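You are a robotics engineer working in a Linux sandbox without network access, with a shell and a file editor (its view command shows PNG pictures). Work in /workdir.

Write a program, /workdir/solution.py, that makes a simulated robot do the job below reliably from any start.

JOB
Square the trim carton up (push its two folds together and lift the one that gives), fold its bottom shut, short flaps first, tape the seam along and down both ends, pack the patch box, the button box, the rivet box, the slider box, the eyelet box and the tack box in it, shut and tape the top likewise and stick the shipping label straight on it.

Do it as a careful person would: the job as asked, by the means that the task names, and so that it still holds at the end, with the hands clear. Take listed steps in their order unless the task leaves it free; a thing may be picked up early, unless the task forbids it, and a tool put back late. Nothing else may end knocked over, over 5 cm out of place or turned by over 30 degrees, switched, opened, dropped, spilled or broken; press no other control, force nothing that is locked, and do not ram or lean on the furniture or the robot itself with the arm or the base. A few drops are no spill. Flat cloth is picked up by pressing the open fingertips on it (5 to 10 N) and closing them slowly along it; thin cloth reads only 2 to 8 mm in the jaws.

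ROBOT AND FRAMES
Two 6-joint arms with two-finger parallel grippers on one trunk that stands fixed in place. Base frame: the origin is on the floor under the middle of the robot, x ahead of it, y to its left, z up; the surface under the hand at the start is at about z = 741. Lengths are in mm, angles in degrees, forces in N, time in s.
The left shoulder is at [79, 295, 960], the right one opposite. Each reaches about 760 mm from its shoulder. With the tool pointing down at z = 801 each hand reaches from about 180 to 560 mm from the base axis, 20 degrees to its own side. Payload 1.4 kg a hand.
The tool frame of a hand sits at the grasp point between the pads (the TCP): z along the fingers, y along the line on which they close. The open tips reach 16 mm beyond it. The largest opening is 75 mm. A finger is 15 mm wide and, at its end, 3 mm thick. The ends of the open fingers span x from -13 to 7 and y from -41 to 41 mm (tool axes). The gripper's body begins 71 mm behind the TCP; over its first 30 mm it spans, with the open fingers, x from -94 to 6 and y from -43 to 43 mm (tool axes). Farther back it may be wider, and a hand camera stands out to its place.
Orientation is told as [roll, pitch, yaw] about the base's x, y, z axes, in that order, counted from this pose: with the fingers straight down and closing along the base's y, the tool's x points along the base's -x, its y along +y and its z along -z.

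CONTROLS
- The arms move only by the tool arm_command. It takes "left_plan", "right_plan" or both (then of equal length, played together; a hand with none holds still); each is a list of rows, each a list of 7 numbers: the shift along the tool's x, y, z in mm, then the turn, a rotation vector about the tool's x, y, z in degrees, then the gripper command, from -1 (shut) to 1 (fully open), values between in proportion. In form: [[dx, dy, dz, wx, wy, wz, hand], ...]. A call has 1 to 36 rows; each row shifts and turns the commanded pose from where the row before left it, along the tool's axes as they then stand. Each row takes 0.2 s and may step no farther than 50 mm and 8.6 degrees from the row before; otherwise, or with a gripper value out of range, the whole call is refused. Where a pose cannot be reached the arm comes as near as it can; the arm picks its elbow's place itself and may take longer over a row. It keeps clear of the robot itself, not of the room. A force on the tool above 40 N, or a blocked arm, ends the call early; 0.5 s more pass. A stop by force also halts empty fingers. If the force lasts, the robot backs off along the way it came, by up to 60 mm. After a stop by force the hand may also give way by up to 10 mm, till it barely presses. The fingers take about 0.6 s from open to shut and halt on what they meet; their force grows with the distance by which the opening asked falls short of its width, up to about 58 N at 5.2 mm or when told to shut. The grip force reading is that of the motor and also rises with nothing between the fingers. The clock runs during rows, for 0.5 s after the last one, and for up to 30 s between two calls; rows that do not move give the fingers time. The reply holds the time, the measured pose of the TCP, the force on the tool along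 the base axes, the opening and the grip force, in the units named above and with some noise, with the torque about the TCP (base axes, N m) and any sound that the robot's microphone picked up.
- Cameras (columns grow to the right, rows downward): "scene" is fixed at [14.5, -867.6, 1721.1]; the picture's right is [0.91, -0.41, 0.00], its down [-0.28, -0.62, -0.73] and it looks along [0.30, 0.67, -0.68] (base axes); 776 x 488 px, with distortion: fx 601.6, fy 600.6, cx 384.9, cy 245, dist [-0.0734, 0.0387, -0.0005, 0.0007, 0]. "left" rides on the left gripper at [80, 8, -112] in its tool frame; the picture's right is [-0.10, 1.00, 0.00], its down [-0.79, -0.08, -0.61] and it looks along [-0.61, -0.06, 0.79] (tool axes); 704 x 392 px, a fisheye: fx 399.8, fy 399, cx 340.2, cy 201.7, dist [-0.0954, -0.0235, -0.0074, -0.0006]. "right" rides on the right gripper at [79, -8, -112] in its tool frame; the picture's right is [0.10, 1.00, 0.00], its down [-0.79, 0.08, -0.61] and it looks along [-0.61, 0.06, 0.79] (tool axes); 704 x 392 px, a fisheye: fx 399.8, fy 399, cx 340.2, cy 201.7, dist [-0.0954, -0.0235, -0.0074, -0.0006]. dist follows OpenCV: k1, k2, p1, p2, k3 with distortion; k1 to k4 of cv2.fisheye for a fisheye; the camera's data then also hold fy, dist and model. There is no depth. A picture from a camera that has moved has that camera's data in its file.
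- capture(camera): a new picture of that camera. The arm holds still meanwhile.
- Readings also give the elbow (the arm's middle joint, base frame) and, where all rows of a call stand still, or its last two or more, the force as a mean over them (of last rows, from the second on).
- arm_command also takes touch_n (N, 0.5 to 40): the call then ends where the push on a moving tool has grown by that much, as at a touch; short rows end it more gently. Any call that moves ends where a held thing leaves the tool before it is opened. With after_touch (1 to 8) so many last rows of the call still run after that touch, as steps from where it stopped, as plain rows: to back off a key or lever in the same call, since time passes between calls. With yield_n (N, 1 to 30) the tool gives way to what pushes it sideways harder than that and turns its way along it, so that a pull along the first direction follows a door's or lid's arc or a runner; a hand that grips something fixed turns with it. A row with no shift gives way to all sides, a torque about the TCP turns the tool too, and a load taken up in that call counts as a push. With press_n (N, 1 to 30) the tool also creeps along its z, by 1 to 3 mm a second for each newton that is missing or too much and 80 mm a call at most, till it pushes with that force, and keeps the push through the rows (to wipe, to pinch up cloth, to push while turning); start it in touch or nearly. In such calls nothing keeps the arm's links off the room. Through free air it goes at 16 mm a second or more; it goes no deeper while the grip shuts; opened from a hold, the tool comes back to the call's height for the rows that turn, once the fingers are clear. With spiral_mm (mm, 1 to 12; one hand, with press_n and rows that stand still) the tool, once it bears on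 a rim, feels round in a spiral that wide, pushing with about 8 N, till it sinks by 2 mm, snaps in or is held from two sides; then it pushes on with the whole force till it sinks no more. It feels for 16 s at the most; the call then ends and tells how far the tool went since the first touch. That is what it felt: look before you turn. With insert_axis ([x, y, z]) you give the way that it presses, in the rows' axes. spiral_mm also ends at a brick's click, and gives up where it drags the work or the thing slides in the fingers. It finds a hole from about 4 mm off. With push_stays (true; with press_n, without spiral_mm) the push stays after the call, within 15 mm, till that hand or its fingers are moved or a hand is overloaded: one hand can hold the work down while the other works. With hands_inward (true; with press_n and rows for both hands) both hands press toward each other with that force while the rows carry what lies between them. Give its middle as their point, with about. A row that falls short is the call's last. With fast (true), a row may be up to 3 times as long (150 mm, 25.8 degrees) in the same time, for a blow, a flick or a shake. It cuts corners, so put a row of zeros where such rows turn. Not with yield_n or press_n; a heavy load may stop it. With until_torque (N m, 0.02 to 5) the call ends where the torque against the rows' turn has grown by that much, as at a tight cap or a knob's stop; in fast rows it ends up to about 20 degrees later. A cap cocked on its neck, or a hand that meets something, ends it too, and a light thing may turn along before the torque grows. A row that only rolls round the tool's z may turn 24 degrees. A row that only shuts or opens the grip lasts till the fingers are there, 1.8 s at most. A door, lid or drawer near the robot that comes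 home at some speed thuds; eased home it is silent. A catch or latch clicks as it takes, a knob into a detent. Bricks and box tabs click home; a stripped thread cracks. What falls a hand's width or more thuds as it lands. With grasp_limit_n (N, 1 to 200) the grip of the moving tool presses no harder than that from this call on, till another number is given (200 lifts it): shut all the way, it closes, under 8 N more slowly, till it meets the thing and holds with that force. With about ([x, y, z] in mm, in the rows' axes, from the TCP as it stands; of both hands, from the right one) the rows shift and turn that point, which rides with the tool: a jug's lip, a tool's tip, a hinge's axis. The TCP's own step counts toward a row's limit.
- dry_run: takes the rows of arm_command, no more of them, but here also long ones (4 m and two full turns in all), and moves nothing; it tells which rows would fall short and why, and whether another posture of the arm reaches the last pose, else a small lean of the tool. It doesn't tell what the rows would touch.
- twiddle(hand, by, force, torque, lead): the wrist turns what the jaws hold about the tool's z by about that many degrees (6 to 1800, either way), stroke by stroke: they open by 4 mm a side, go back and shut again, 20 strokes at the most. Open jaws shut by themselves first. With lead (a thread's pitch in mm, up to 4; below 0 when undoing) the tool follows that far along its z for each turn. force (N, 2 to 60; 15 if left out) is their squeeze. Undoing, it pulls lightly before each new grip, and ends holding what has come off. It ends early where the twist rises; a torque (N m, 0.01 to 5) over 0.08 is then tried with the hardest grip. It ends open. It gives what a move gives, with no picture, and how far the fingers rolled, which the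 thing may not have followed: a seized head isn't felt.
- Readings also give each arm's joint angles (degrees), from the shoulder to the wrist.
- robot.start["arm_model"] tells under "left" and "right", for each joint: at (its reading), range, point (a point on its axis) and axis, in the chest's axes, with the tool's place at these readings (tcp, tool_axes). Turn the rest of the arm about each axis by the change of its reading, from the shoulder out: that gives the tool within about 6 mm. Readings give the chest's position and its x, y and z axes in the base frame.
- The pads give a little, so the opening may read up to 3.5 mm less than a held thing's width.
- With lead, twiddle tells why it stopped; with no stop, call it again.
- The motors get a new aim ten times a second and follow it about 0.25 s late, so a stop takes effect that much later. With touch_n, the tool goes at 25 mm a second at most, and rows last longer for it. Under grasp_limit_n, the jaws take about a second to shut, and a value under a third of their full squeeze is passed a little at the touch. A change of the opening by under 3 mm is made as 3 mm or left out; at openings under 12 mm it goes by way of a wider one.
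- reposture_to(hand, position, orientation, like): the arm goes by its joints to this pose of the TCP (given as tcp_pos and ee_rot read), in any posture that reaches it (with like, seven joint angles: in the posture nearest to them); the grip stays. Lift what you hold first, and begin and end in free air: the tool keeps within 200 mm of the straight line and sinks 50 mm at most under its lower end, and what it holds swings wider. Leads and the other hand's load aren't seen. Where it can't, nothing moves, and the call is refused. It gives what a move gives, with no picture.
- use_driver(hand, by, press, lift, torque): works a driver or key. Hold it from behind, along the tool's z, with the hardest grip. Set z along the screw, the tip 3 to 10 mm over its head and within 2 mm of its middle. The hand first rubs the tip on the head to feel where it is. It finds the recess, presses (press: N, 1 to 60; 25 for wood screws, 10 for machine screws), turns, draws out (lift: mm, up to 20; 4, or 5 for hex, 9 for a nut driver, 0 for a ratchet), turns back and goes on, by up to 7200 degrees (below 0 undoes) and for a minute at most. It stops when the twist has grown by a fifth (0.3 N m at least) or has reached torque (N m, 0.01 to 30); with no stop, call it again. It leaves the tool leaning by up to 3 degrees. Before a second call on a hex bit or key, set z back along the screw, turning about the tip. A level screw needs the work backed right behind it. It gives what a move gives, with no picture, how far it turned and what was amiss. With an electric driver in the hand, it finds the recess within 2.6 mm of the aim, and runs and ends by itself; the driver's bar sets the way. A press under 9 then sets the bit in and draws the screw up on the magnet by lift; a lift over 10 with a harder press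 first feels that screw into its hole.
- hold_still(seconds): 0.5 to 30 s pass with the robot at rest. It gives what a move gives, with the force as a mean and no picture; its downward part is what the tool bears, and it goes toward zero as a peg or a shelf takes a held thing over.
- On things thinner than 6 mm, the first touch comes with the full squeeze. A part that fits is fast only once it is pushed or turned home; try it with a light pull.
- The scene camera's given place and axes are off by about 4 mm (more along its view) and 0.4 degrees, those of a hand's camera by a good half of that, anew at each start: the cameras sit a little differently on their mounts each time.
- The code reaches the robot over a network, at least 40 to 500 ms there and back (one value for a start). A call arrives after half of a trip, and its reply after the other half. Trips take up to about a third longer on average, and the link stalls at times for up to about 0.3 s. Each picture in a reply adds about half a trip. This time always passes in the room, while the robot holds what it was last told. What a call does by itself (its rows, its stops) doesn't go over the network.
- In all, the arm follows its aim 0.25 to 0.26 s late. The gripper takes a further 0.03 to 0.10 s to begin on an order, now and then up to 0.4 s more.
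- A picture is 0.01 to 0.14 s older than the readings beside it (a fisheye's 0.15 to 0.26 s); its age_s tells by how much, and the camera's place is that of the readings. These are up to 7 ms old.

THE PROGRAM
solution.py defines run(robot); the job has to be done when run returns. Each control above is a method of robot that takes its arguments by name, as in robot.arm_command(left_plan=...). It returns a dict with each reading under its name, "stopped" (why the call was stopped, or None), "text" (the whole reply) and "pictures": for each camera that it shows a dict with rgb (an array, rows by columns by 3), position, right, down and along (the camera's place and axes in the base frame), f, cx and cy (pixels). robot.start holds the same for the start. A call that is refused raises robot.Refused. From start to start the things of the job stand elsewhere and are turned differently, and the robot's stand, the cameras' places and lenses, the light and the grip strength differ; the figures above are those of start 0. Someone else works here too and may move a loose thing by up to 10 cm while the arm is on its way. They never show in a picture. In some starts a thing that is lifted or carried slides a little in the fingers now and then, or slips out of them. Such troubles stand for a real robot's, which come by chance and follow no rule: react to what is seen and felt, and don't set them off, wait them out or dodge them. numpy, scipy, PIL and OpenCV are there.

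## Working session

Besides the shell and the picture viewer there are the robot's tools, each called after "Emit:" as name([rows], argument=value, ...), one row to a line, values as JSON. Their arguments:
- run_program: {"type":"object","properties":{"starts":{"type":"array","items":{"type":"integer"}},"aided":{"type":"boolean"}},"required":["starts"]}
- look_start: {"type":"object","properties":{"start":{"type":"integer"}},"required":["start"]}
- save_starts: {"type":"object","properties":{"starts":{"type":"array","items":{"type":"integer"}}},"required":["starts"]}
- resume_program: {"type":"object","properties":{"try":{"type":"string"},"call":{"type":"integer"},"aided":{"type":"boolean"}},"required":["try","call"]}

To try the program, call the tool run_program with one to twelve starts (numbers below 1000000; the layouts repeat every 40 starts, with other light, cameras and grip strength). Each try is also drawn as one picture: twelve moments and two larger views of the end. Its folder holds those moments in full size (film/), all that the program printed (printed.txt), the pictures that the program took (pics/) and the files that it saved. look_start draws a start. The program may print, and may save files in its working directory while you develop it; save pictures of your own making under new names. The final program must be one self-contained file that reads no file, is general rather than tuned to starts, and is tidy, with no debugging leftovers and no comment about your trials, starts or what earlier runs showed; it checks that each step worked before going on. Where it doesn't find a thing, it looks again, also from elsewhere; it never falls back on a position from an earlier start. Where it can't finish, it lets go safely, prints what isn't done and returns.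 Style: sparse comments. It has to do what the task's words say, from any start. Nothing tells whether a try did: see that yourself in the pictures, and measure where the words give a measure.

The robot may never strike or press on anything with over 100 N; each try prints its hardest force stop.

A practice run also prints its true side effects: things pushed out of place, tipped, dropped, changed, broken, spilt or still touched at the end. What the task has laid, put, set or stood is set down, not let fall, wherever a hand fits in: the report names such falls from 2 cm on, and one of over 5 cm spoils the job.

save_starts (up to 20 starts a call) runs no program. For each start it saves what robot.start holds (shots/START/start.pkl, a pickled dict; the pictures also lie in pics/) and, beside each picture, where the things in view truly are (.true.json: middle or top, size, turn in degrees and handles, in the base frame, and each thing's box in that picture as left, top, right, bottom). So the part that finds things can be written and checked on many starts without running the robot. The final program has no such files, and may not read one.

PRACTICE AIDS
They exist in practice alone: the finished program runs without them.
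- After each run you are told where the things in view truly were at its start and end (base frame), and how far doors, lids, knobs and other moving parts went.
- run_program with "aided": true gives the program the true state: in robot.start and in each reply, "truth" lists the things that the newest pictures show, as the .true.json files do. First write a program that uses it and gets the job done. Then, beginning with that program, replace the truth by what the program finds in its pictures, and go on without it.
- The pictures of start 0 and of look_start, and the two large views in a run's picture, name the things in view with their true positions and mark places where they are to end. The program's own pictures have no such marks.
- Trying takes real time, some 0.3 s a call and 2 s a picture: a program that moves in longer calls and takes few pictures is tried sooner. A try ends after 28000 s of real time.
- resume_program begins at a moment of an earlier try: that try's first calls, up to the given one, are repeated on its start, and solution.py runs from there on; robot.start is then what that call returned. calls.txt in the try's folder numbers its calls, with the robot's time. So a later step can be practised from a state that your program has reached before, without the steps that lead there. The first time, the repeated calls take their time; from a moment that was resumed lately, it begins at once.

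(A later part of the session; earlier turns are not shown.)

```bash
cd /workdir && W=170 ./lg.sh 113 135 "== 16" | head -12;  grep -h "watch" runs/113_start135/log.txt | awk '$6>45' | cut -c1-60 | head -8; sed -n '/^class Taping/,$p' src/e_grips.py; cd tmp; cat > g1.py <<'EOF'
from st import *
job=jobat('113_start135',694); a=job.arms
plan=Taping(a,job.carton,job.gun_held)
job.carton.flaps[[0,2]]=90; job.expect(job.carton)
q=a.solve('right',*plan.gun(-140,35,-3)[:2]); print(I(q), nearest(a,'right',q,top=4))
print(a.clearance({'left':a.aim('left'),'right':q},['right']), a.clearance({'left':a.aim('left'),'right':a.aim('right')},['right']))
(P,r),(Q,t)=a.spheres('left',a.aim('left')),a.spheres('right',q); d=cdist(P,Q)-r[:,None]-t; i,j=np.unravel_index(d.argmin(),d.shape); print(d.min(),i,len(P),j,len(Q),P[i],r[i],Q[j],t[j])
(P,r)=a.spheres('left',a.q('left')); d=cdist(P,Q)-r[:,None]-t; print(d.min())
EOF
python3 g1.py
```

```text
== 16 fold the long top flaps: call 683, t=1293 (real 87)
#683 gun room 36
#685 gun 361,-494,769 45 e 5,-2,0 0.5 tilt 1 sup 37,100,21
#687 gun 362,-493,769 45 e 6,-2,0 0.5 tilt 1 sup 46,100,19
#694 TROUBLE no free way for the arm tape:1963>see_roller:1893>travel:493
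#707 watch C 424,-52,794 yaw 52 up 0,0,100 sh 93 fl 67,95,54,98|90,102,90,103 e -3,1,1 0.2 sh 1 fl 15,-1,0,1 sup 30,-1,159
#722 search tape gun
#722 gun room 35 sup 56,66,149
#724 gun 360,-499,769 44 e 3,-1,0 0.5 tilt 1 sup 38,100,21
#727 gun 361,-499,769 44 e 4,-2,0 0.7 tilt 1 sup 47,100,19
#734 TROUBLE no free way for the arm tape:1963>see_roller:1893>travel:493
#747 watch C 425,-53,794 yaw 51 up 0,0,100 sh 93 fl 54,95,54,98|90,102,90,103 e -1,0,1 -0.2 sh 1 fl 2,-1,0,1 sup 34,-1,168
#335 watch C 421,-54,878 yaw 52 up 0,0,100 sh 88 fl -5,102,1
#363 watch C 419,-58,878 yaw 51 up 0,0,100 sh 88 fl 50,102,5
#421 watch C 426,-59,878 yaw 63 up 0,0,100 sh 88 fl 90,102,9
#655 watch C 425,-50,794 yaw 51 up 0,0,100 sh 94 fl 0,95,-1,
#683 watch C 426,-52,794 yaw 51 up 0,0,100 sh 93 fl 50,95,54
#707 watch C 424,-52,794 yaw 52 up 0,0,100 sh 93 fl 67,95,54
#747 watch C 425,-53,794 yaw 51 up 0,0,100 sh 93 fl 54,95,54
#787 watch C 424,-54,794 yaw 52 up 0,0,100 sh 93 fl 68,95,55
class Taping:
    """Commands for the gun's roller and the left fingertips, measured from the middle of the carton's top."""

    def __init__(self, arms, carton, held):
        self.arms, self.carton, self.held = arms, carton, held
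        self.roller, self.top, self.trim, self.cut = held[0] + held[1] @ ROLLER, carton.top(), np.zeros(3), False

    def astride(self, along, gap, up=0, aside=0, force=0):
        pose, tip = fingertips_astride(self.carton, along, gap, up, aside)
        return self.arms.bend("left", pose, -EZ * force, tip)

    def beside(self, force, off=0):
        pose, tip = fingertip_on_flap(self.carton, 0, 90, 34, 35, 0, 30, off)
        return self.arms.bend("left", pose, -EZ * force, tip)

    def gun(self, along, up, lean, push=0, lift=0):
        seam = self.carton.seam
        ahead, roll_side = -EZ * cos(lean) - seam * sin(lean), EZ * sin(lean) - seam * cos(lean)
        G = np.column_stack([ahead, roll_side, np.cross(ahead, roll_side)])
        at = self.top + seam * along + EZ * up + self.trim
        return self.arms.bend("right", holding(self.held, at - G @ ROLLER, G), seam * push + EZ * lift, self.roller)

    def place(self):
        """How far the roller has got along the seam, across it and up."""
        return (self.arms.point("right", self.roller) - self.top) @ self.carton.R

    def roll(self, *rows, level=False):
        """Leads the roller on, making up for its sideways drift, and with level also for its height."""
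        for row in rows:
            with suppress(HeldBack):
                self.arms.go(right=self.gun(*row), step=8)
            self.cut |= "snap" in str(self.arms.last.get("heard"))
            _, across, up = self.place()
            self.trim -= 0.6 * (self.carton.across * across + EZ * (up - row[1]) * level)
            note("roll %s" % (row,), REC.job, roller=self.roller)
4,18,84,16,46,-18 [(-18, 'leaflet0-load@617,-195,973'), (36, 'carton6-load@533,-161,885'), (39, 'carton3-load@533,-161,885'), (39, 'carton7-load@533,-161,885')]
-18.67834398039554 51.35533397932386
199.86083801250658 49 64 56 87 [363.9  -6.1 985.1] 38.0 [ 543.7 -147.6  884.9] 12.0
173.37347132577722
```

```bash
cd /workdir && sed -n '1,/^class Shape/p' src/d_see.py; sed -n '/^def search/,/^def gun_shape/p' src/d_see.py; sed -n '/def look_for_box/,/def grasp/p' src/h_boxes.py; grep -n "^BOXES" -A4 src/*.py
```

```text
# ---------------------------------------------------------------- seeing

WOOD = V(150, 113, 72)
BINS = 12
# Hue, saturation and value ranges, in pictures that are balanced on the table's wood.
PAINTS = {"card": ((23, 39), (0.38, 2), (0, 2)), "wood": ((23, 39), (0.36, 0.68), (0.22, 2)), "tape": ((28, 38), (0.76, 2), (0.2, 2)),
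          "white": ((-99, 399), (-1, 0.3), (0.5, 2)), "pale": ((-99, 399), (-1, 0.33), (0.36, 2)),
          "grey": ((-99, 399), (-1, 0.3), (0, 0.42)), "black": ((-99, 399), (-1, 0.7), (-1, 0.21)), "any": ((-99, 399), (-1, 2), (-1, 9)),
          "red": ((-15, 16), (0.5, 2), (0.1, 2)), "orange": ((18, 29), (0.74, 2), (0.15, 2)), "yellow": ((37, 54), (0.7, 2), (0.15, 2)),
          "green": ((62, 142), (0.33, 2), (0.08, 0.7)), "blue": ((186, 240), (0.3, 2), (0.05, 2))}
LAYER = {name: BINS + i for i, name in enumerate(PAINTS)}
BOX_PAINT = dict(zip(BOXES, ("black", "blue", "orange", "red", "green", "yellow")))


def hsv(rgb):
    h, s, v = np.moveaxis(cv2.cvtColor(np.float32(rgb / 255), cv2.COLOR_RGB2HSV), -1, 0)
    return (h + 40) % 360 - 40, s, v


def white_balance(views):
    pixels = np.vstack([view.rgb[::4, ::4][finger_mask(view)[::4, ::4] > 0] for view in views])
    h, s, v = hsv(pixels[None])
    return WOOD / np.median(pixels[((h > 18) & (h < 48) & (s > 0.28) & (s < 0.72) & (v > 0.2))[0]], 0)


def blur(image, sigma):
    return cv2.GaussianBlur(image, (0, 0), sigma)


def edge_maps(rgb):
    """For each direction, how much a step or a dark line stands out from the texture around it."""
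    light = blur(np.log(np.float32(rgb) + 14), 0.9)
    gy, gx = np.gradient(light, axis=(0, 1))
    (yy, _), (xy, xx) = map(np.gradient, np.gradient(blur(light.mean(2), 1.3)))
    y, x = np.mgrid[-5:6, -5:6]
    for angle in np.arange(BINS) * 180 / BINS:
        c, s = cos(angle), sin(angle)
        line = np.maximum(1 - np.abs(y * c - x * s), 0) * (np.hypot(x, y) < 5.7)
        line = np.float32(line / line.sum())
        step = cv2.filter2D(gy * c - gx * s, -1, line)
        ridge = cv2.filter2D(xx * s * s - 2 * xy * s * c + yy * c * c, -1, line)
        response = np.maximum(np.sqrt((step * step) @ np.full(3, 1 / 3, np.float32)), 3 * ridge)
        yield response / (response + 0.006 + 1.5 * cv2.blur(np.minimum(response, 0.03), (21, 21)))


def atlases(view):
    """A picture's edge and colour maps, coarse (at half size) and fine; 128 stands for no evidence."""
    rgb = view.rgb * np.float32(view.gain)
    clear = cv2.erode(finger_mask(view), np.ones((3, 3)), borderValue=0)
    for *centre, radius in view.robot:
        ahead = (centre - view.p) @ view.R[:, 2]
        if ahead > radius:
            cv2.circle(clear, view.project(centre).astype(int).tolist(), int(1.2 * view.f[0] * radius / norm(centre - view.p)), 0, -1)
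    coarse, fine = (np.empty((BINS + len(PAINTS), *clear[::k, ::k].shape), np.uint8) for k in (2, 1))

    def keep(layer, *maps):
        rough, fine[layer] = (128 + 127 * np.clip(values, -1, 1) * clear for values in maps)
        coarse[layer] = rough[::2, ::2]

    for layer, edges in enumerate(edge_maps(rgb)):
        spread = blur(cv2.dilate(edges, np.ones((5, 5))), 2)
        keep(layer, 2 * (spread - cv2.blur(spread, (31, 31))), 2 * (blur(cv2.dilate(edges, np.ones((3, 3))), 1) - cv2.blur(edges, (21, 21))) - 0.25)
    channels = hsv(blur(rgb, 0.7))
    for name, ranges in PAINTS.items():
        within = [np.minimum(x - low, high - x) / soft for x, (low, high), soft in zip(channels, ranges, (3, 0.07, 0.05))]
        # Card looks like the table, so its colour can only speak against it.
        paint = np.clip(np.min(within, 0), -1, int(name != "card"))
        keep(LAYER[name], blur(paint, 2), paint)
    return coarse, fine


def evidence(view, level, local, layers):
    """What a picture's maps hold, from -1 to 1, at points given in the camera's frame."""
    if not hasattr(view, "maps"):
        view.maps = atlases(view)
    _, h, w = view.maps[level].shape
    u, v = np.moveaxis(view.local(local).astype(np.float32) / (2 - level), -1, 0)
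    v = np.where((v >= 0) & (v <= h - 1) & (local[..., 2] > 0), v + np.float32(layers * h), np.float32(-9))
    return (cv2.remap(view.maps[level].reshape(-1, w), u, v, cv2.INTER_LINEAR, borderValue=128) - np.float32(128)) / 127


def hidden(eye, points, sheets):
    """Which points lie behind one of some flat rectangles."""
    centre, R, half = (np.array(a) for a in zip(*sheets))
    start, ends = np.einsum("bi,bij->bj", eye - centre, R)[:, None], (points - centre[:, None]) @ R
    share = start[..., 2:] / (start[..., 2:] - ends[..., 2:] + 1e-9)
    inside = (np.abs(start + (ends - start) * share)[..., :2] < half[:, None, :2] + 1).all(2)
    return (inside & (start[..., 2] * ends[..., 2] < 0) & (np.abs(ends[..., 2]) > 1)).any(0)


def faces(box):
    centre, R, half = box
    return [block(centre + R[:, i] * half[i] * way, np.roll(half, 2 - i) * V(1, 1, 0), np.roll(R, 2 - i, 1)) for i in range(3) for way in (1, -1)]


class Shape:
def search(views, spots, fit, screens=(), possible=bool):
    """The best of the shapes that a function fits about some spots; or None."""
    fits = []
    for spot in spots:
        near = showing(views, spot, screens)[:6]
        if near:
            shape = fit(near, spot).settled(near, (1, 0.5))[1]
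            edges, paint, share = shape.support(near)
            if possible(shape):
                fits.append(((edges + 0.3 * paint) * min(share / 2 + 0.3, 1), (shape, near)))
    return best(fits)[0] if fits and (sure(*best(fits), 0.08, 0, 0.3) or sure(*best(fits), 0.04, 0.25, 1.5)) else None


def box_shape(name, place, R, paper, spacing=5):
    """R's last column points out of the label, whose paper is only pale in a hand's shade; the long sides bear print."""
    half = BOXES[name] / 2
    centre = V(*place[:2], TABLE + np.abs(R[2]) @ half)
    sheets, label = faces(block(centre, half, R)), block(centre + R[:, 2] * half[2], half * V(0.88, 0.8, 0), R)
    shape = Shape(centre, R, spacing, sheets)
    for k, sheet in enumerate(sheets):
        shape.outline(sheet, 0.6)
        if k != 4:
            shape.fill(sheet, BOX_PAINT[name], 0.3 if k in (2, 3) else 0.6)
    shape.outline(label)
    shape.fill(label, paper, 0.3)
    shape.outline(block(label[0], half * V(0.94, 0.9, 0), R), 0.3, BOX_PAINT[name])
    return shape


def box_of(name, shape):
    """The block, with its longer level side first, that a fitted box fills."""
    up = np.abs(shape.R[2]).argmax()
    order = [i for i in range(3) if i != up] + [up]
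    return block(shape.centre, BOXES[name][order] / 2, rz(heading(shape.R[:, order[0]])))


def box_about(name, tipped, views, spot, paper="white"):
    tilts = (np.eye(3), turn(EX, 180), turn(EX, 90), turn(EX, -90), turn(EY, 90), turn(EY, -90))[:6 if tipped else 1]
    shapes = [shape.moved(0, yaw) for shape in [box_shape(name, spot, R, paper, 8) for R in tilts] for yaw in range(0, 180, 15)]
    shape = locate(shapes, views, square(28, 4), (0,))
    return box_shape(name, shape.centre, shape.R, paper)


def fit_box(view, name, guess, share=0.25):
    """The box near a guess, however it lies; or None."""
    shape = close_up([box_shape(name, guess[0], rz(yaw) @ guess[1], "pale") for yaw in (-15, 0, 15)], view, 20, (-5, 0, 5))
    if shape.support([view])[1] < 0.7:
        shape = close_up([shape, box_about(name, True, [view], guess[0], "pale")], view, 5, (-2, 0, 2))
    centre, R, half = box_of(name, shape)
    if sure(shape, [view], 0.1, 0.08 if is_tipped((centre, R, half)) else 0.2, share) or sure(shape, [view], 0.03, 0.6, share):
        return centre, R if R[:, 0] @ guess[1][:, 0] > 0 else R @ rz(180), half
    return None


def find_box(views, name, table, others, boxes, tipped):
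    """A box anywhere on the table but at the blocks of other things and boxes."""
    def possible(shape):
        return table.holds(shape.centre) and all(norm((shape.centre - box[0])[:2]) > 20 for box in boxes)

    spots = [spot for spot in blobs(views, BOX_PAINT[name], TABLE + 16, 55, table, 16, 30) if distance([spot], others) > 8]
    shape = search(views, spots, partial(box_about, name, tipped), others, possible)
    return shape and box_of(name, shape)


def in_carton(views, name, carton):
    """Whether a box's colour shows through the mouth of the open carton."""
    mouth = carton.top() + EZ * 30 + (square(100, 2) * V(1, 0.7, 0)).reshape(101, 101, 3) @ carton.R.T
    seen = [(evidence(view, 1, (mouth - view.p) @ view.R, LAYER[BOX_PAINT[name]]) > 0.3).sum() for view in views]
    note("   %s in the carton: %s" % (name, seen))
    return max(seen) > 6


def gun_shape(origin, R, spacing=6):
    def look_for_box(self, name, views=()):
        """A box that left the fingers over the open carton and is nowhere on the table has fallen in."""
        room, is_open = self.arms.room, self.carton and self.carton.end[2] > 0.5
        others = room["leaflet"] + room["feeder"] + [(centre, R, half + 35) for centre, R, half in room["gun"]]
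        others += [self.carton.body(), *self.carton.panels()] if is_open else []

        def find(pictures):
            box = find_box(pictures, name, self.table, others, self.boxes.values(), tipped=not views)
            return box or self.lost_over_carton and len(pictures) > len(SEARCH)

        self.boxes.pop(name, None)
        self.mind_boxes()
        box = self.look_for(name, find, "left", views)
        note("%s found" % name, found=box)
        if isinstance(box, tuple):
            self.boxes[name] = box
        self.lost_over_carton = False
        self.mind_boxes()

    def see_box(self, s, name, guess, others=()):
        """Takes over where a box lies, from close by, and also some others if they show well."""
        view = self.arms.picture(s)
        box = fit_box(view, name, guess)
        note(name, keep=("box", [view], name, guess), found=box)
        if box is None:
            raise Failed("the %s is not where it was" % name)
        self.boxes[name] = on_table(box)
        for other in others:
            if showing([view], self.boxes[other][0], faces(box)):
                seen = fit_box(view, other, self.boxes[other], 0.45)
                if seen and (seen[2] == self.boxes[other][2]).all():
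                    self.boxes[other] = on_table(seen)
                note(other, found=self.boxes[other])
        return box

    def grasp(self, s, name, how):
src/b_shapes.py:7:BOXES = {"patch box": V(68, 50, 36), "button box": V(65, 45, 34), "rivet box": V(60, 42, 30),
src/b_shapes.py-8-         "slider box": V(60, 42, 30), "eyelet box": V(55, 40, 28), "tack box": V(55, 40, 28)}
src/b_shapes.py-9-LABEL, FEEDER_TOP = V(76, 44), 815.0
src/b_shapes.py-10-GUN_HEIGHT, ROLLER, HUB = 769.0, V(173, -36, 0), V(61, 26.5, 26)
src/b_shapes.py-11-
```

```bash
cd /workdir/tmp; cat lib.py; cat > w1.py <<'EOF'
exec(open('/workdir/tmp/lib.py').read())
ims=[]
for n in ('113:135:150','113:175:30'):
    k,vs,a=load(path(n,'survey'))
    print(n,vs[0].gain,vs[1].gain)
    for v in (vs[0],vs[1],vs[4]):
        T=seen(vs); t=T['tack box']; uv=v.project(V(*t['centre'])).astype(int)
        im=np.clip(v.rgb*v.gain,0,255).astype(np.uint8)
        ims.append(cv2.resize(im,None,fx=.75,fy=.75,interpolation=cv2.INTER_AREA).copy())
save('/workdir/tmp/m.png',ims,3,0.9)
EOF
python3 - <<'EOF'
import numpy as np
exec(open('/workdir/tmp/w1.py').read().replace("print(n,vs[0].gain,vs[1].gain)","print(n,np.round(vs[0].gain*100),np.round(vs[1].gain*100))"))
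EOF
```

```text
import glob,pickle,json,os,sys
src = "".join(open(f).read() for f in sorted(glob.glob("/workdir/src/*.py")))
exec(src)
np.set_printoptions(suppress=True, linewidth=200, precision=1)
def note(*a,**k): pass
def scene_cam(run, img=None):
    d=glob.glob('/workdir/runs/%s'%run)[0]; j=json.load(open(d+'/pics/000_scene.json'))
    j=j.get('camera',j); j['rgb']=cv2.imread(img or d+'/pics/000_scene.png')[...,::-1].copy(); return Cam(j)
def edges_of(b):
    c,R,h=b; P=[c+R@(h*V(i,j,0)) for i,j in ((1,1),(1,-1),(-1,-1),(-1,1))]; return list(zip(P,P[1:]+P[:1]))
def draw(cam,img,segs,col=(0,255,255),sc=1):
    for a,b in segs:
        uv=(cam.project(np.linspace(a,b,12))+0.5)*sc-0.5; cv2.polylines(img,[np.round(uv*8).astype(np.int32)],False,col,1,cv2.LINE_AA,3)
    return img
def load(f):
    kind, vs, args = pickle.load(open(f,'rb')); out=[]
    for v in vs:
        c=object.__new__(Cam); c.__dict__.update(v); c.rgb=cv2.imdecode(v['rgb'],1); out.append(c)
    def un(x):
        if isinstance(x,tuple) and len(x)==2 and isinstance(x[0],str) and x[0]=='Carton':
            c=object.__new__(Carton); c.__dict__.update(x[1]); return c
        return x
    return kind,out,[un(x) for x in args]
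def save(f,ims,cols=None,gamma=1):
    if not isinstance(ims,list): ims=[ims]
    cols=cols or len(ims)
    ims=[np.dstack([i]*3) if i.ndim==2 else i for i in ims]
    h=max(i.shape[0] for i in ims); w=max(i.shape[1] for i in ims)
    ims=[np.pad(i,((0,h-i.shape[0]+2),(0,w-i.shape[1]+2),(0,0))) for i in ims]
    while len(ims)%cols: ims.append(ims[0]*0)
    m=np.vstack([np.hstack(ims[k:k+cols]) for k in range(0,len(ims),cols)])[:,:,::-1]
    cv2.imwrite(f,(255*(np.clip(m,0,255)/255.)**gamma).astype(np.uint8))
def I(v): return ",".join("%d" % round(x) for x in np.ravel(v))
def surveys():
    d={}
    for f in sorted(glob.glob('/workdir/runs/*/see_*survey.pkl')): d[int(f.split('/')[-2].split('start')[1])]=f
    return dict(sorted(d.items()))
def seen(views): return {n:t for v in views for n,t in v.truth.items()}
_d=open('/workdir/devlib.py').read()
exec(_d[_d.index('def true_carton'):_d.index('LAYOUT = ')])
def cartons(pat='*'):
    return sorted(glob.glob('/workdir/runs/%s/see_*_carton.pkl'%pat))
def name(f): return f.split('/')[-2].replace('_start',':')+':'+f.split('see_')[1][:3]
def path(n,kind):
    a,b,c=n.split(':'); return '/workdir/runs/%s_start%s/see_%s_%s.pkl'%(a,b,c,kind)
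WB=pickle.load(open('/workdir/tmp/wb.pkl','rb')) if os.path.exists('/workdir/tmp/wb.pkl') else {}
_load=load
def load(f):
    k,vs,a=_load(f); st=int(f.split('/')[-2].split('start')[1])
    for v in vs:
        if not hasattr(v,'gain'): v.gain=WOOD/WB.get(st,WB[0])[getattr(v,'side','left')]
        if not hasattr(v,'robot'): v.robot=np.zeros((0,4))
    return k,vs,a
113:135:150 [121. 106.  88.] [99. 88. 73.]Traceback (most recent call last):
  File "<stdin>", line 2, in <module>
  File "<string>", line 4, in <module>
  File "<string>", line 49, in load
  File "<string>", line 16, in load
FileNotFoundError: [Errno 2] No such file or directory: '/workdir/runs/113_start175/see_30_survey.pkl'
```

View /workdir/tmp/m.png

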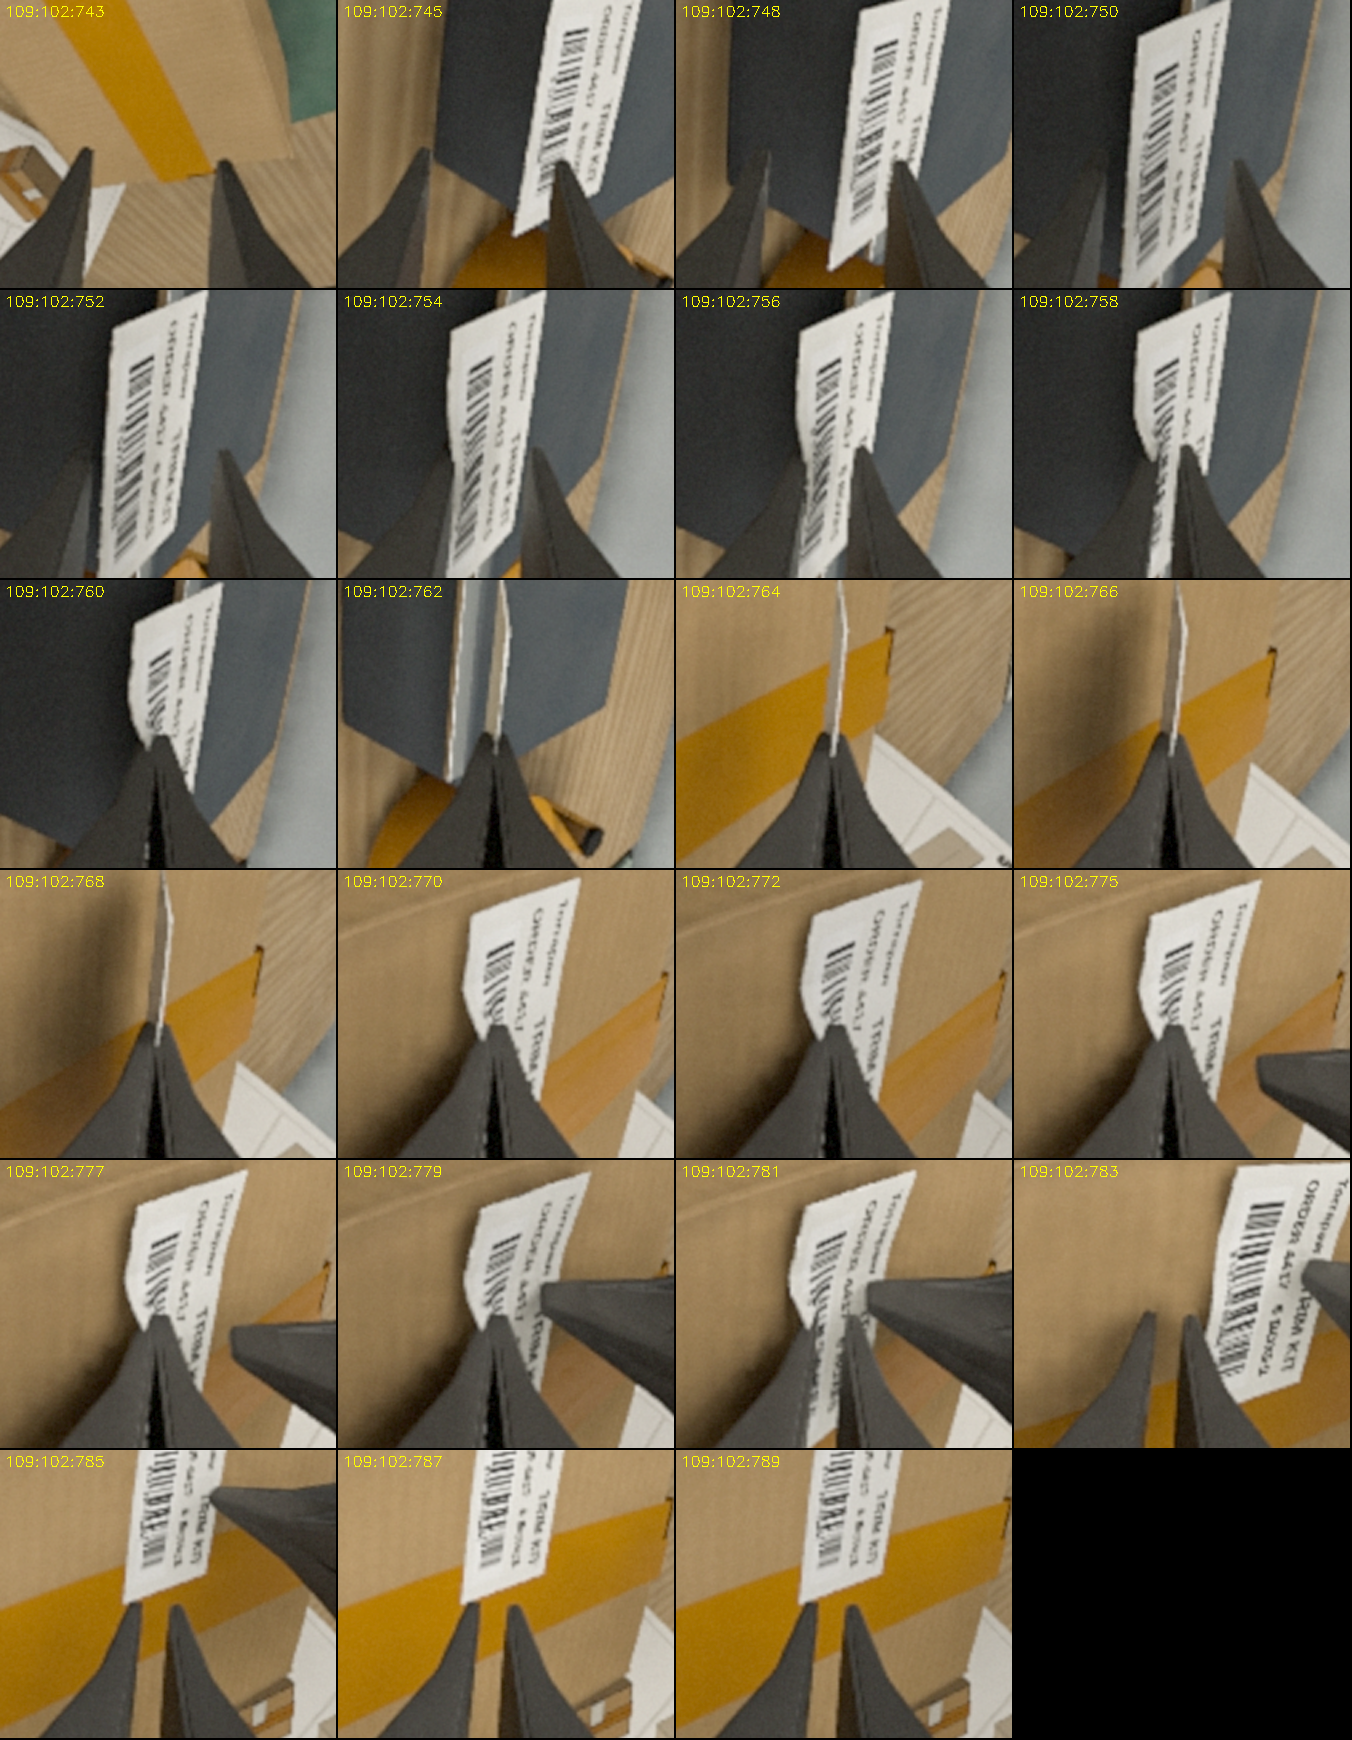

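```bash
cd /workdir/tmp; sed -i "s/113:175:30/113:175:030/; s/print(n,vs\[0\].gain,vs\[1\].gain)/print(n,I(vs[0].gain*100),I(vs[1].gain*100))/" w1.py; python3 w1.py && cat > w2.py <<'EOF'
exec(open('/workdir/tmp/lib.py').read())
for st,f in surveys().items():
    if st<60: continue
    k,vs,a=load(f); out=[]
    for s in SIDES:
        W=[v for v in vs if v.side==s]; g=W[0].gain
        px=np.vstack([(v.rgb[::4,::4]*g)[finger_mask(v)[::4,::4]>0] for v in W]); h,sa,va=hsv(px[None]); m=((sa<0.3)&(va>0.5))[0]
        w=px[m]; w=w[w.sum(1)>np.percentile(w.sum(1),70)]
        out.append('%s white %s'%(I(g*100),I(np.median(w,0))))
    L=open(os.path.dirname(f)+'/log.txt').read(); m=re.search(r'tack box.* sup (.*)',L)
    print(st,*out,m and m.group(1))
EOF
python3 w2.py
```

```text
113:135:150 121,106,88 99,88,73
113:175:030 132,124,114 106,98,90
62 130,116,106 white 241,221,197 135,120,111 white 232,213,191 27,47,336
66 108,105,100 white 222,207,188 124,124,120 white 218,207,190 24,42,343
69 120,109,104 white 211,194,178 110,106,106 white 211,195,184 23,43,399
82 110,111,112 white 207,197,187 105,108,109 white 206,196,185 49,89,866 41,93,279 25,74,256 28,38,329
88 125,124,122 white 232,217,201 122,114,109 white 227,212,199 38,88,922 42,95,177 32,82,285 26,44,328
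89 113,105,103 white 211,200,190 109,106,107 white 206,194,189 26,92,896 43,89,280 35,86,194 8,29,364
92 94,93,87 white 188,171,150 86,82,76 white 187,173,151 37,84,953 36,71,238 31,66,195 18,22,355
96 129,123,120 white 228,212,200 126,126,129 white 224,212,204 42,89,923 37,86,203 28,89,200 26,34,285
99 105,97,86 white 214,194,171 99,88,78 white 204,186,164 40,86,915 38,93,313 38,76,223 18,20,373
100 115,113,111 white 220,208,192 70,67,60 white 178,171,153 43,90,847 43,94,311 36,84,250 16,29,333
101 140,143,153 white 229,219,214 106,111,118 white 214,203,194 41,90,914 36,87,310 19,61,253 27,42,330
102 123,120,124 white 230,215,207 117,113,116 white 225,210,201 45,89,959 38,97,216 30,82,247 27,54,338
109 158,147,141 white 218,204,189 84,80,77 white 214,199,182 43,84,991 39,87,288 32,82,279 22,49,398
120 143,133,133 white 243,229,223 123,123,133 white 224,217,220 44,90,902 40,89,288 30,75,215 20,52,351
121 129,122,120 white 229,213,199 123,116,114 white 224,207,194 42,90,839 39,97,310 26,76,285 16,38,377
123 127,118,104 white 220,202,178 106,101,92 white 217,200,174 38,82,904 36,84,310 27,84,265 12,26,286
124 105,99,86 white 215,195,164 106,100,84 white 213,195,165 39,77,932 36,79,230 22,60,216 22,27,345
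125 138,138,144 white 224,214,209 123,120,126 white 223,212,208 45,92,792 41,98,328 33,89,197 15,39,351
126 116,114,112 white 224,208,191 125,119,114 white 222,209,193 40,87,1008 34,92,236 27,87,229 12,15,370
127 94,88,82 white 214,196,173 92,88,85 white 200,183,163 41,86,872 40,88,248 30,70,300 23,30,306
130 149,136,133 white 241,226,216 135,135,138 white 235,223,216 46,86,971 37,95,295 25,82,234 23,55,365
131 109,109,116 white 219,211,209 97,103,112 white 213,204,202 42,92,937 46,97,149 31,75,222 26,21,193
135 121,106,88 white 209,185,153 99,88,73 white 205,183,151 43,36,959 39,82,235 33,63,259 26,-2,296 26,-2,296
139 113,104,95 white 217,198,175 102,92,82 white 209,189,165 40,87,924 41,93,319 40,68,229 17,21,369
142 120,115,116 white 220,209,200 89,86,87 white 216,204,192 46,89,968 41,97,215 31,79,248 28,45,385
175 132,124,114 white 207,191,171 106,98,90 white 212,197,176 41,87,953 35,84,181 26,80,252 24,11,285
```

View /workdir/tmp/m.png

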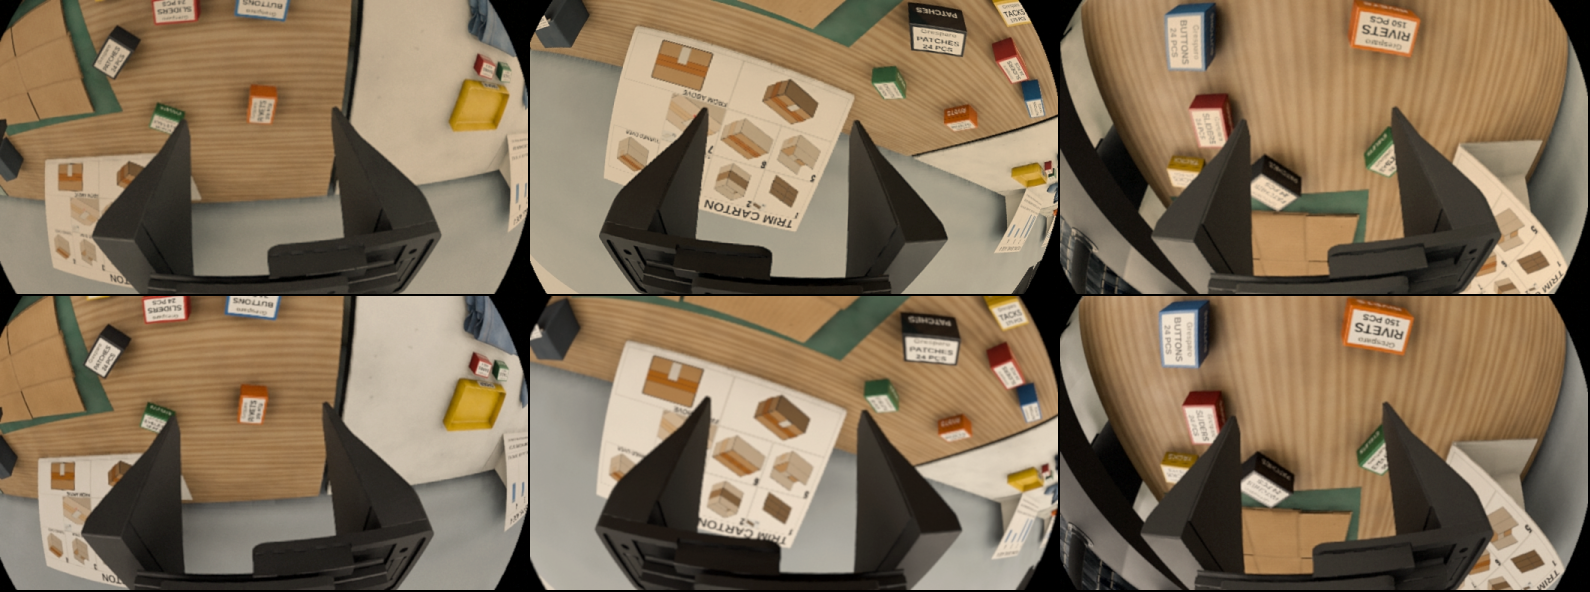

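```bash
cd /workdir/tmp; cat > w3.py <<'EOF'
exec(open('/workdir/tmp/lib.py').read())
D={}
for st,f in surveys().items():
    k,vs,a=load(f); T=seen(vs)
    if len(vs)<20: continue
    for s in SIDES:
        W=[v for v in vs if v.side==s]; g=white_balance(W)
        px=np.vstack([(v.rgb[::3,::3]*g)[finger_mask(v)[::3,::3]>0] for v in W]); h,sa,va=[x[0] for x in hsv(px[None])]
        w=px[(sa<0.36)&(va>0.5)]; w=w[w.sum(1)>np.percentile(w.sum(1),70)]
        raw=np.vstack([v.rgb[::3,::3][finger_mask(v)[::3,::3]>0] for v in W]).astype(float); lo=raw.min(1); w2=raw[(lo>np.percentile(lo,92))&(lo<=np.percentile(lo,99))]
        d=dict(wood=WOOD,white=np.median(w,0),white2=np.median(w2,0)*g,rawwhite=np.median(w2,0),mat=np.median(px[(h>80)&(h<175)&(sa>0.12)&(va>0.25)&(va<0.5)],0),
               red=np.median(px[(h<12)&(h>-15)&(sa>0.6)&(va>0.35)],0),yellow=np.median(px[(h<54)&(h>39)&(sa>0.75)&(va>0.3)],0))
        if 'trim carton back wall' in T:
            c=V(*T['trim carton back wall']['centre']); P=c+square(50,10); C=[]
            for v in showing(W,c,()):
                uv=v.project(P).astype(int); ok=(uv[:,0]>=0)&(uv[:,0]<v.w)&(uv[:,1]>=0)&(uv[:,1]<v.h); uv=uv[ok]; uv=uv[finger_mask(v)[uv[:,1],uv[:,0]]>0]; C.append(v.rgb[uv[:,1],uv[:,0]]*g)
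            if C: d['card']=np.median(np.vstack(C),0)
        D[st,s]=d
pickle.dump(D,open('cols.pkl','wb'))
EOF
python3 w3.py 2>&1 | tail -3; cat > w4.py <<'EOF'
exec(open('/workdir/tmp/lib.py').read())
D=pickle.load(open('cols.pkl','rb')); print(len(D))
ref=np.exp(np.mean([np.log(d['white2']) for d in D.values()],0)); print(ref, np.max([d['rawwhite'] for d in D.values()],0))
for al in (0,0.5,0.75,1):
    print('alpha',al)
    for k in ('wood','white','card','mat','red','yellow'):
        X=[]
        for d in D.values():
            if k in d and not np.isnan(d[k]).any():
                g=(ref/d['white2'])**al; g/=g[0]; X.append([x[0,0] for x in hsv((d[k]*g)[None,None])])
        X=np.array(X)*V(1,100,100); print('  %-7s'%k,'mean',X.mean(0),'sd',X.std(0),'min',X.min(0),'max',X.max(0))
EOF
python3 w4.py
```

```text
130
[220.9 206.1 190.3] [255. 255. 255.]
alpha 0
  wood    mean [31.5 52.  58.8] sd [0. 0. 0.] min [31.5 52.  58.8] max [31.5 52.  58.8]
  white   mean [28.6 13.8 84.9] sd [9.2 5.  4.7] min [-24.5   2.8  69.8] max [42.2 27.  95.2]
  card    mean [31.2 55.  63.6] sd [0.5 1.2 3.3] min [29.7 52.  57.2] max [32.8 57.9 75.4]
  mat     mean [122.4  24.3  31.8] sd [9.9 1.6 1.3] min [89.2 20.5 28.8] max [145.6  28.9  35.1]
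  red     mean [ 8.4 88.5 56.9] sd [ 1.6  5.  10.8] min [ 4.9 76.1 40.6] max [11.5 98.4 79.9]
  yellow  mean [42.9 95.9 58.8] sd [0.8 1.6 5.4] min [41.1 90.1 48.4] max [44.9 98.3 77.1]
alpha 0.5
  wood    mean [31.5 52.  58.8] sd [0.3 1.4 0. ] min [30.4 47.7 58.8] max [32.3 55.  58.8]
  white   mean [30.6 13.9 84.9] sd [2.9 2.5 4.7] min [21.7  7.8 69.8] max [36.6 20.7 95.2]
  card    mean [31.2 55.  63.6] sd [0.5 2.3 3.3] min [30.1 48.5 57.2] max [32.5 58.9 75.4]
  mat     mean [122.2  23.9  31.8] sd [7.9 1.3 1.4] min [93.3 21.6 28.3] max [135.6  27.8  35.2]
  red     mean [ 8.3 88.4 56.9] sd [ 1.7  5.2 10.8] min [ 4.9 76.1 40.6] max [11.5 98.4 79.9]
  yellow  mean [42.9 95.9 58.8] sd [0.6 1.7 5.4] min [41.4 89.3 48.4] max [44.5 98.4 77.1]
alpha 0.75
  wood    mean [31.5 52.  58.8] sd [0.5 2.2 0. ] min [29.8 45.4 58.8] max [32.7 56.4 58.8]
  white   mean [30.9 13.9 84.9] sd [1.6 1.3 4.7] min [26.3 10.7 69.8] max [34.6 17.5 95.2]
  card    mean [31.2 55.  63.6] sd [0.5 2.9 3.3] min [29.9 46.2 57.2] max [32.4 59.4 75.4]
  mat     mean [122.2  23.9  31.8] sd [8.  1.4 1.5] min [95.6 20.7 28. ] max [137.9  28.2  35.4]
  red     mean [ 8.3 88.3 56.9] sd [ 1.7  5.3 10.8] min [ 4.6 76.  40.6] max [11.5 98.4 79.9]
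  yellow  mean [42.9 95.9 58.8] sd [0.6 1.8 5.4] min [41.6 88.8 48.4] max [44.4 98.4 77.1]
alpha 1
  wood    mean [31.5 51.9 58.8] sd [0.7 2.9 0. ] min [29.2 43.  58.8] max [33.  57.8 58.8]
  white   mean [31.  13.9 84.9] sd [1.1 0.3 4.7] min [28.5 13.  69.8] max [34.1 15.  95.2]
  card    mean [31.1 55.  63.6] sd [0.7 3.6 3.3] min [29.3 43.8 57.2] max [32.4 60.4 75.4]
  mat     mean [122.2  24.   31.8] sd [8.8 1.5 1.6] min [98.1 20.  27.8] max [142.6  28.6  35.6]
  red     mean [ 8.3 88.3 56.9] sd [ 1.7  5.4 10.8] min [ 4.4 76.  40.6] max [11.6 98.4 79.9]
  yellow  mean [42.9 95.8 58.8] sd [0.6 1.8 5.4] min [41.3 88.3 48.4] max [44.4 98.4 77.1]
```

```bash
cd /workdir; cat > tmp/e.py <<'EOF'
exec(open('/workdir/tmp/ed.py').read())
sub('src/d_see.py','''WOOD = V(150, 113, 72)
''','''WOOD, WHITE = V(150, 113, 72), V(221, 206, 190)
''')
sub('src/d_see.py','''in pictures that are balanced on the table's wood.''','''in pictures that are balanced on the table's wood and on the whites.''')
sub('src/d_see.py','''    return WOOD / np.median(pixels[((h > 18) & (h < 48) & (s > 0.28) & (s < 0.72) & (v > 0.2))[0]], 0)
''','''    by_wood = WOOD / np.median(pixels[((h > 18) & (h < 48) & (s > 0.28) & (s < 0.72) & (v > 0.2))[0]], 0)
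    by_white = WHITE / np.median(pixels[pixels.min(1) >= np.percentile(pixels.min(1), 91)], 0)
    return np.sqrt(by_wood * by_white * by_wood[0] / by_white[0])
''')
sub('src/d_see.py','''if sure(shape, views, 0.1, 0.4) else None''','''if sure(shape, views, 0.1, 0.1) else None''')
EOF
python3 tmp/e.py; cd tmp; grep -h "^#30 leaflet" ../runs/*/log.txt | awk '{print $3,$4}' | sed 's/,741//' | sort -t, -k1,1n | awk -F'[, ]' '{k=int($1/12)" "int($2/25); if(!(k in s)){s[k]=1; printf "%s,%s %s; ",$1,$2,$3}}'; echo; cat > g1.py <<'EOF'
from st import *
job=jobat('113_start135',694); a=job.arms
for dx,dy,yaw in ((0,0,52),(15,0,52),(0,40,52)):
  carton=job.carton.rested((423+dx,-56+dy),upright(yaw))
  plan=Taping(a,carton,job.gun_held)
  for x in (570,585,600,630):
    slope=turn(EY,-56.5); a.room['leaflet']=[block(V(x,-100,TABLE)+slope@V(155,0,-70),(165,215,73),slope)]
    print(dx,dy,x,[nearest(a,'right',a.solve('right',*plan.gun(*row,-3)[:2]),['leaflet'],top=1)[0][0] for row in ((-140,35),(-160,17),(-169,-10),(-172,-43))])
EOF
python3 g1.py; ls rs*.py; cat rs2.py
```

```text
610,30 -4; 632,-73 -4; 632,20 10; 636,56 1; 638,42 -7; 650,-49 6; 650,104 -6; 652,-50 6; 657,-102 -2; 660,-103 -2; 662,-178 5; 668,-1 -14; 675,-104 -2; 682,-27 -1; 684,-114 3; 686,90 -1; 690,-1 0; 690,-37 0; 692,-138 -3; 692,146 2; 698,-132 11; 698,-72 -6; 724,93 -2; 734,-56 -2; 742,49 -2; 743,76 -1; 744,49 -2; 744,50 -2; 744,76 -1; 769,166 -0; 
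0 0 570 [64, 41, 20, 0]
0 0 585 [76, 53, 32, 12]
0 0 600 [89, 66, 45, 25]
0 0 630 [114, 91, 70, 50]
15 0 570 [51, 28, 7, -12]
15 0 585 [64, 41, 20, 0]
15 0 600 [76, 53, 32, 12]
15 0 630 [101, 78, 57, 37]
0 40 570 [64, 41, 20, 0]
0 40 585 [76, 53, 32, 12]
0 40 600 [89, 66, 45, 25]
0 40 630 [114, 91, 70, 50]
rs.py
rs2.py
rs3.py
rs4.py
import glob,re,sys
for d in sorted(sum((glob.glob('/workdir/runs/%s_start*'%r) for r in sys.argv[1].split(',')),[])):
    L=open(d+'/log.txt').read().split('over the seam')[1:]
    for k,seg in enumerate(L):
        out=[];snap='';bare=[]
        for l in seg.split('\n'):
            if 'snap' in l: snap=''.join(w.strip()[0] for w in l.split('heard')[1].split(','))
            m=re.match(r'#(\d+) roll \((.*?)\) at (\S+)',l)
            if m and snap: out.append('%s:%s@%s'%(snap,m[2].replace(' ',''),m[3])); snap=''
            m=re.match(r'#\d+ bare \w+ sup (\S+)',l)
            if m: bare.append(m[1])
            if l.startswith('=='): break
        odd=len(out)!=1 or any(int(x)<20 for b in bare for x in b.split(','))
        if odd or len(sys.argv)>2: print(d.split('/')[-1].replace('_start',':').ljust(7),k,' '.join(out),'|',' '.join(bare))
        else: print('.',end='')
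```

```bash
cd /workdir/tmp; export OMP_NUM_THREADS=1; cat > sv.py <<'EOF'
exec(open('/workdir/tmp/lib.py').read())
cv2.setNumThreads(1)
D=pickle.load(open('cols.pkl','rb')); S=surveys()
order=sorted({st for st,_ in D},key=lambda st:D[st,'left']['white2'][2]/D[st,'left']['white2'][0])
pick=order[:9]+order[-9:]
SUP=[]
def note(t,*a,**k):
    if t.startswith('   support'): SUP.append(t.split()[-1])
for st in pick[int(sys.argv[1])::2]:
    k,views,a=load(S[st]); T=seen(views)
    g={s:white_balance([v for v in views if v.side==s]) for s in SIDES}
    for v in views: v.gain=g[v.side]
    table=Table(views); out=['%d t%d,%d'%(st,table.near,table.left)]
    def rep(n,f,c):
        out.append('%s %s[%s]'%(n,'NONE' if not f else '' if c is None or norm((f[0]-c)[:2])<8 else 'e%d'%norm((f[0]-c)[:2]),','.join(SUP[-1].split(',')[:2]) if SUP else '')); SUP.clear()
    leaf=find_leaflet(views); rep('lf',leaf,None)
    label=find_label(views,table); rep('lb',label,V(*T['shipping label']['centre']))
    gun=find_gun(views,table); t=T['red tape gun']; rep('gun',gun,V(*t["handles"][0]) + rz(t["yaw"]) @ EX * 65)
    others=[leaf]+feeder_blocks(label)+[(c,R,h+35) for c,R,h in gun_blocks(*gun)]; B=[]
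    for n in reversed(BOXES):
        b=find_box(views,n,table,others,B,False); rep(n[:2],b,V(*T[n]['centre']))
        if b: B.append(b)
    C=find_flat_carton(views); K=C and true_carton(T,C); rep('C',C and (C.centre,),K and K.centre)
    print(*out,flush=True)
EOF
(python3 sv.py 0 > sv0.txt 2>&1 & python3 sv.py 1 > sv1.txt 2>&1; wait); cat sv0.txt sv1.txt | sed 's/ \[/[/g'
```

```text
135 t183,417 lf[41,83] lb[38,90] gun[36,59] ta[26,18] ey[28,34] sl[39,76] ri[21,30] bu[26,41] pa[35,50] C[32,0]
20 t273,612 lf[39,87] lb[35,91] gun[33,82] ta[16,17] ey[28,47] sl e10[25,40] ri[28,20] bu[27,28] pa e14[31,20] C[31,0]
15 t173,417 lf[41,85] lb[34,79] gun[29,56] ta[26,18] ey[26,31] sl[33,71] ri[20,30] bu[24,43] pa[34,49] C[30,0]
99 t183,462 lf[41,87] lb[38,95] gun[38,74] ta[18,21] ey[37,39] sl[20,48] ri[20,29] bu[24,36] pa[26,45] C[31,0]
Traceback (most recent call last):
  File "/workdir/tmp/sv.py", line 18, in <module>
    gun=find_gun(views,table); t=T['red tape gun']; rep('gun',gun,V(*t["handles"][0]) + rz(t["yaw"]) @ EX * 65)
                                 ~^^^^^^^^^^^^^^^^
KeyError: 'red tape gun'
29 t223,417 lf[43,82] lb e9[42,85] gun[38,65] ta[23,31] ey[25,28] sl[27,78] ri[26,36] bu[32,57] pa[31,37] C[28,0]
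124 t223,417 lf[39,88] lb[35,83] gun[22,55] ta[21,30] ey[20,24] sl e8[15,32] ri[31,39] bu[29,43] pa[33,50] C[34,0]
19 t183,467 lf[41,88] lb[39,92] gun[37,77] ta[16,13] ey[37,32] sl[21,52] ri[18,28] bu[22,30] pa[25,43] C[29,0]
139 t178,462 lf[40,88] lb[41,93] gun[40,65] ta[17,21] ey[37,40] sl[23,51] ri[19,31] bu[25,44] pa[27,46] C[32,0]
120 t223,512 lf[43,90] lb[41,87] gun[30,80] ta[20,53] ey[19,41] sl[30,70] ri[25,30] bu[25,56] pa[33,50] C[30,0]
25 t223,612 lf[40,89] lb[40,98] gun[29,84] ta[27,23] ey[31,22] sl[27,72] ri[21,23] bu[26,51] pa e11[34,29] C[29,0]
9 t193,562 lf[38,91] lb[43,90] gun[29,88] ta[10,35] ey[25,19] sl[36,69] ri[24,50] bu[29,35] pa[35,21] C[31,0]
101 t268,517 lf[41,88] lb[37,85] gun e8[19,62] ta[27,42] ey[15,20] sl[30,64] ri[23,49] bu[31,61] pa e8[31,36] C[37,0]
5 t273,607 lf[46,90] lb[40,94] gun[32,90] ta[17,35] ey[33,42] sl[31,64] ri[28,28] bu[35,32] pa e15[35,12] C[32,0]
```

```bash
cd /workdir; export OMP_NUM_THREADS=1; ./allmock.sh "15 22"; ./report.sh "15 22" | cut -c1-80; python3 final.py; cp -r src old/src_114
```

```text
-- 15: mock ok  sh6 400,-110,747 0 room 22,0 
-- 22: mock ok  sh3 370,-20,747 0 room 17,-36 
unused: [] dev: []
2349 lines; longest 167
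```

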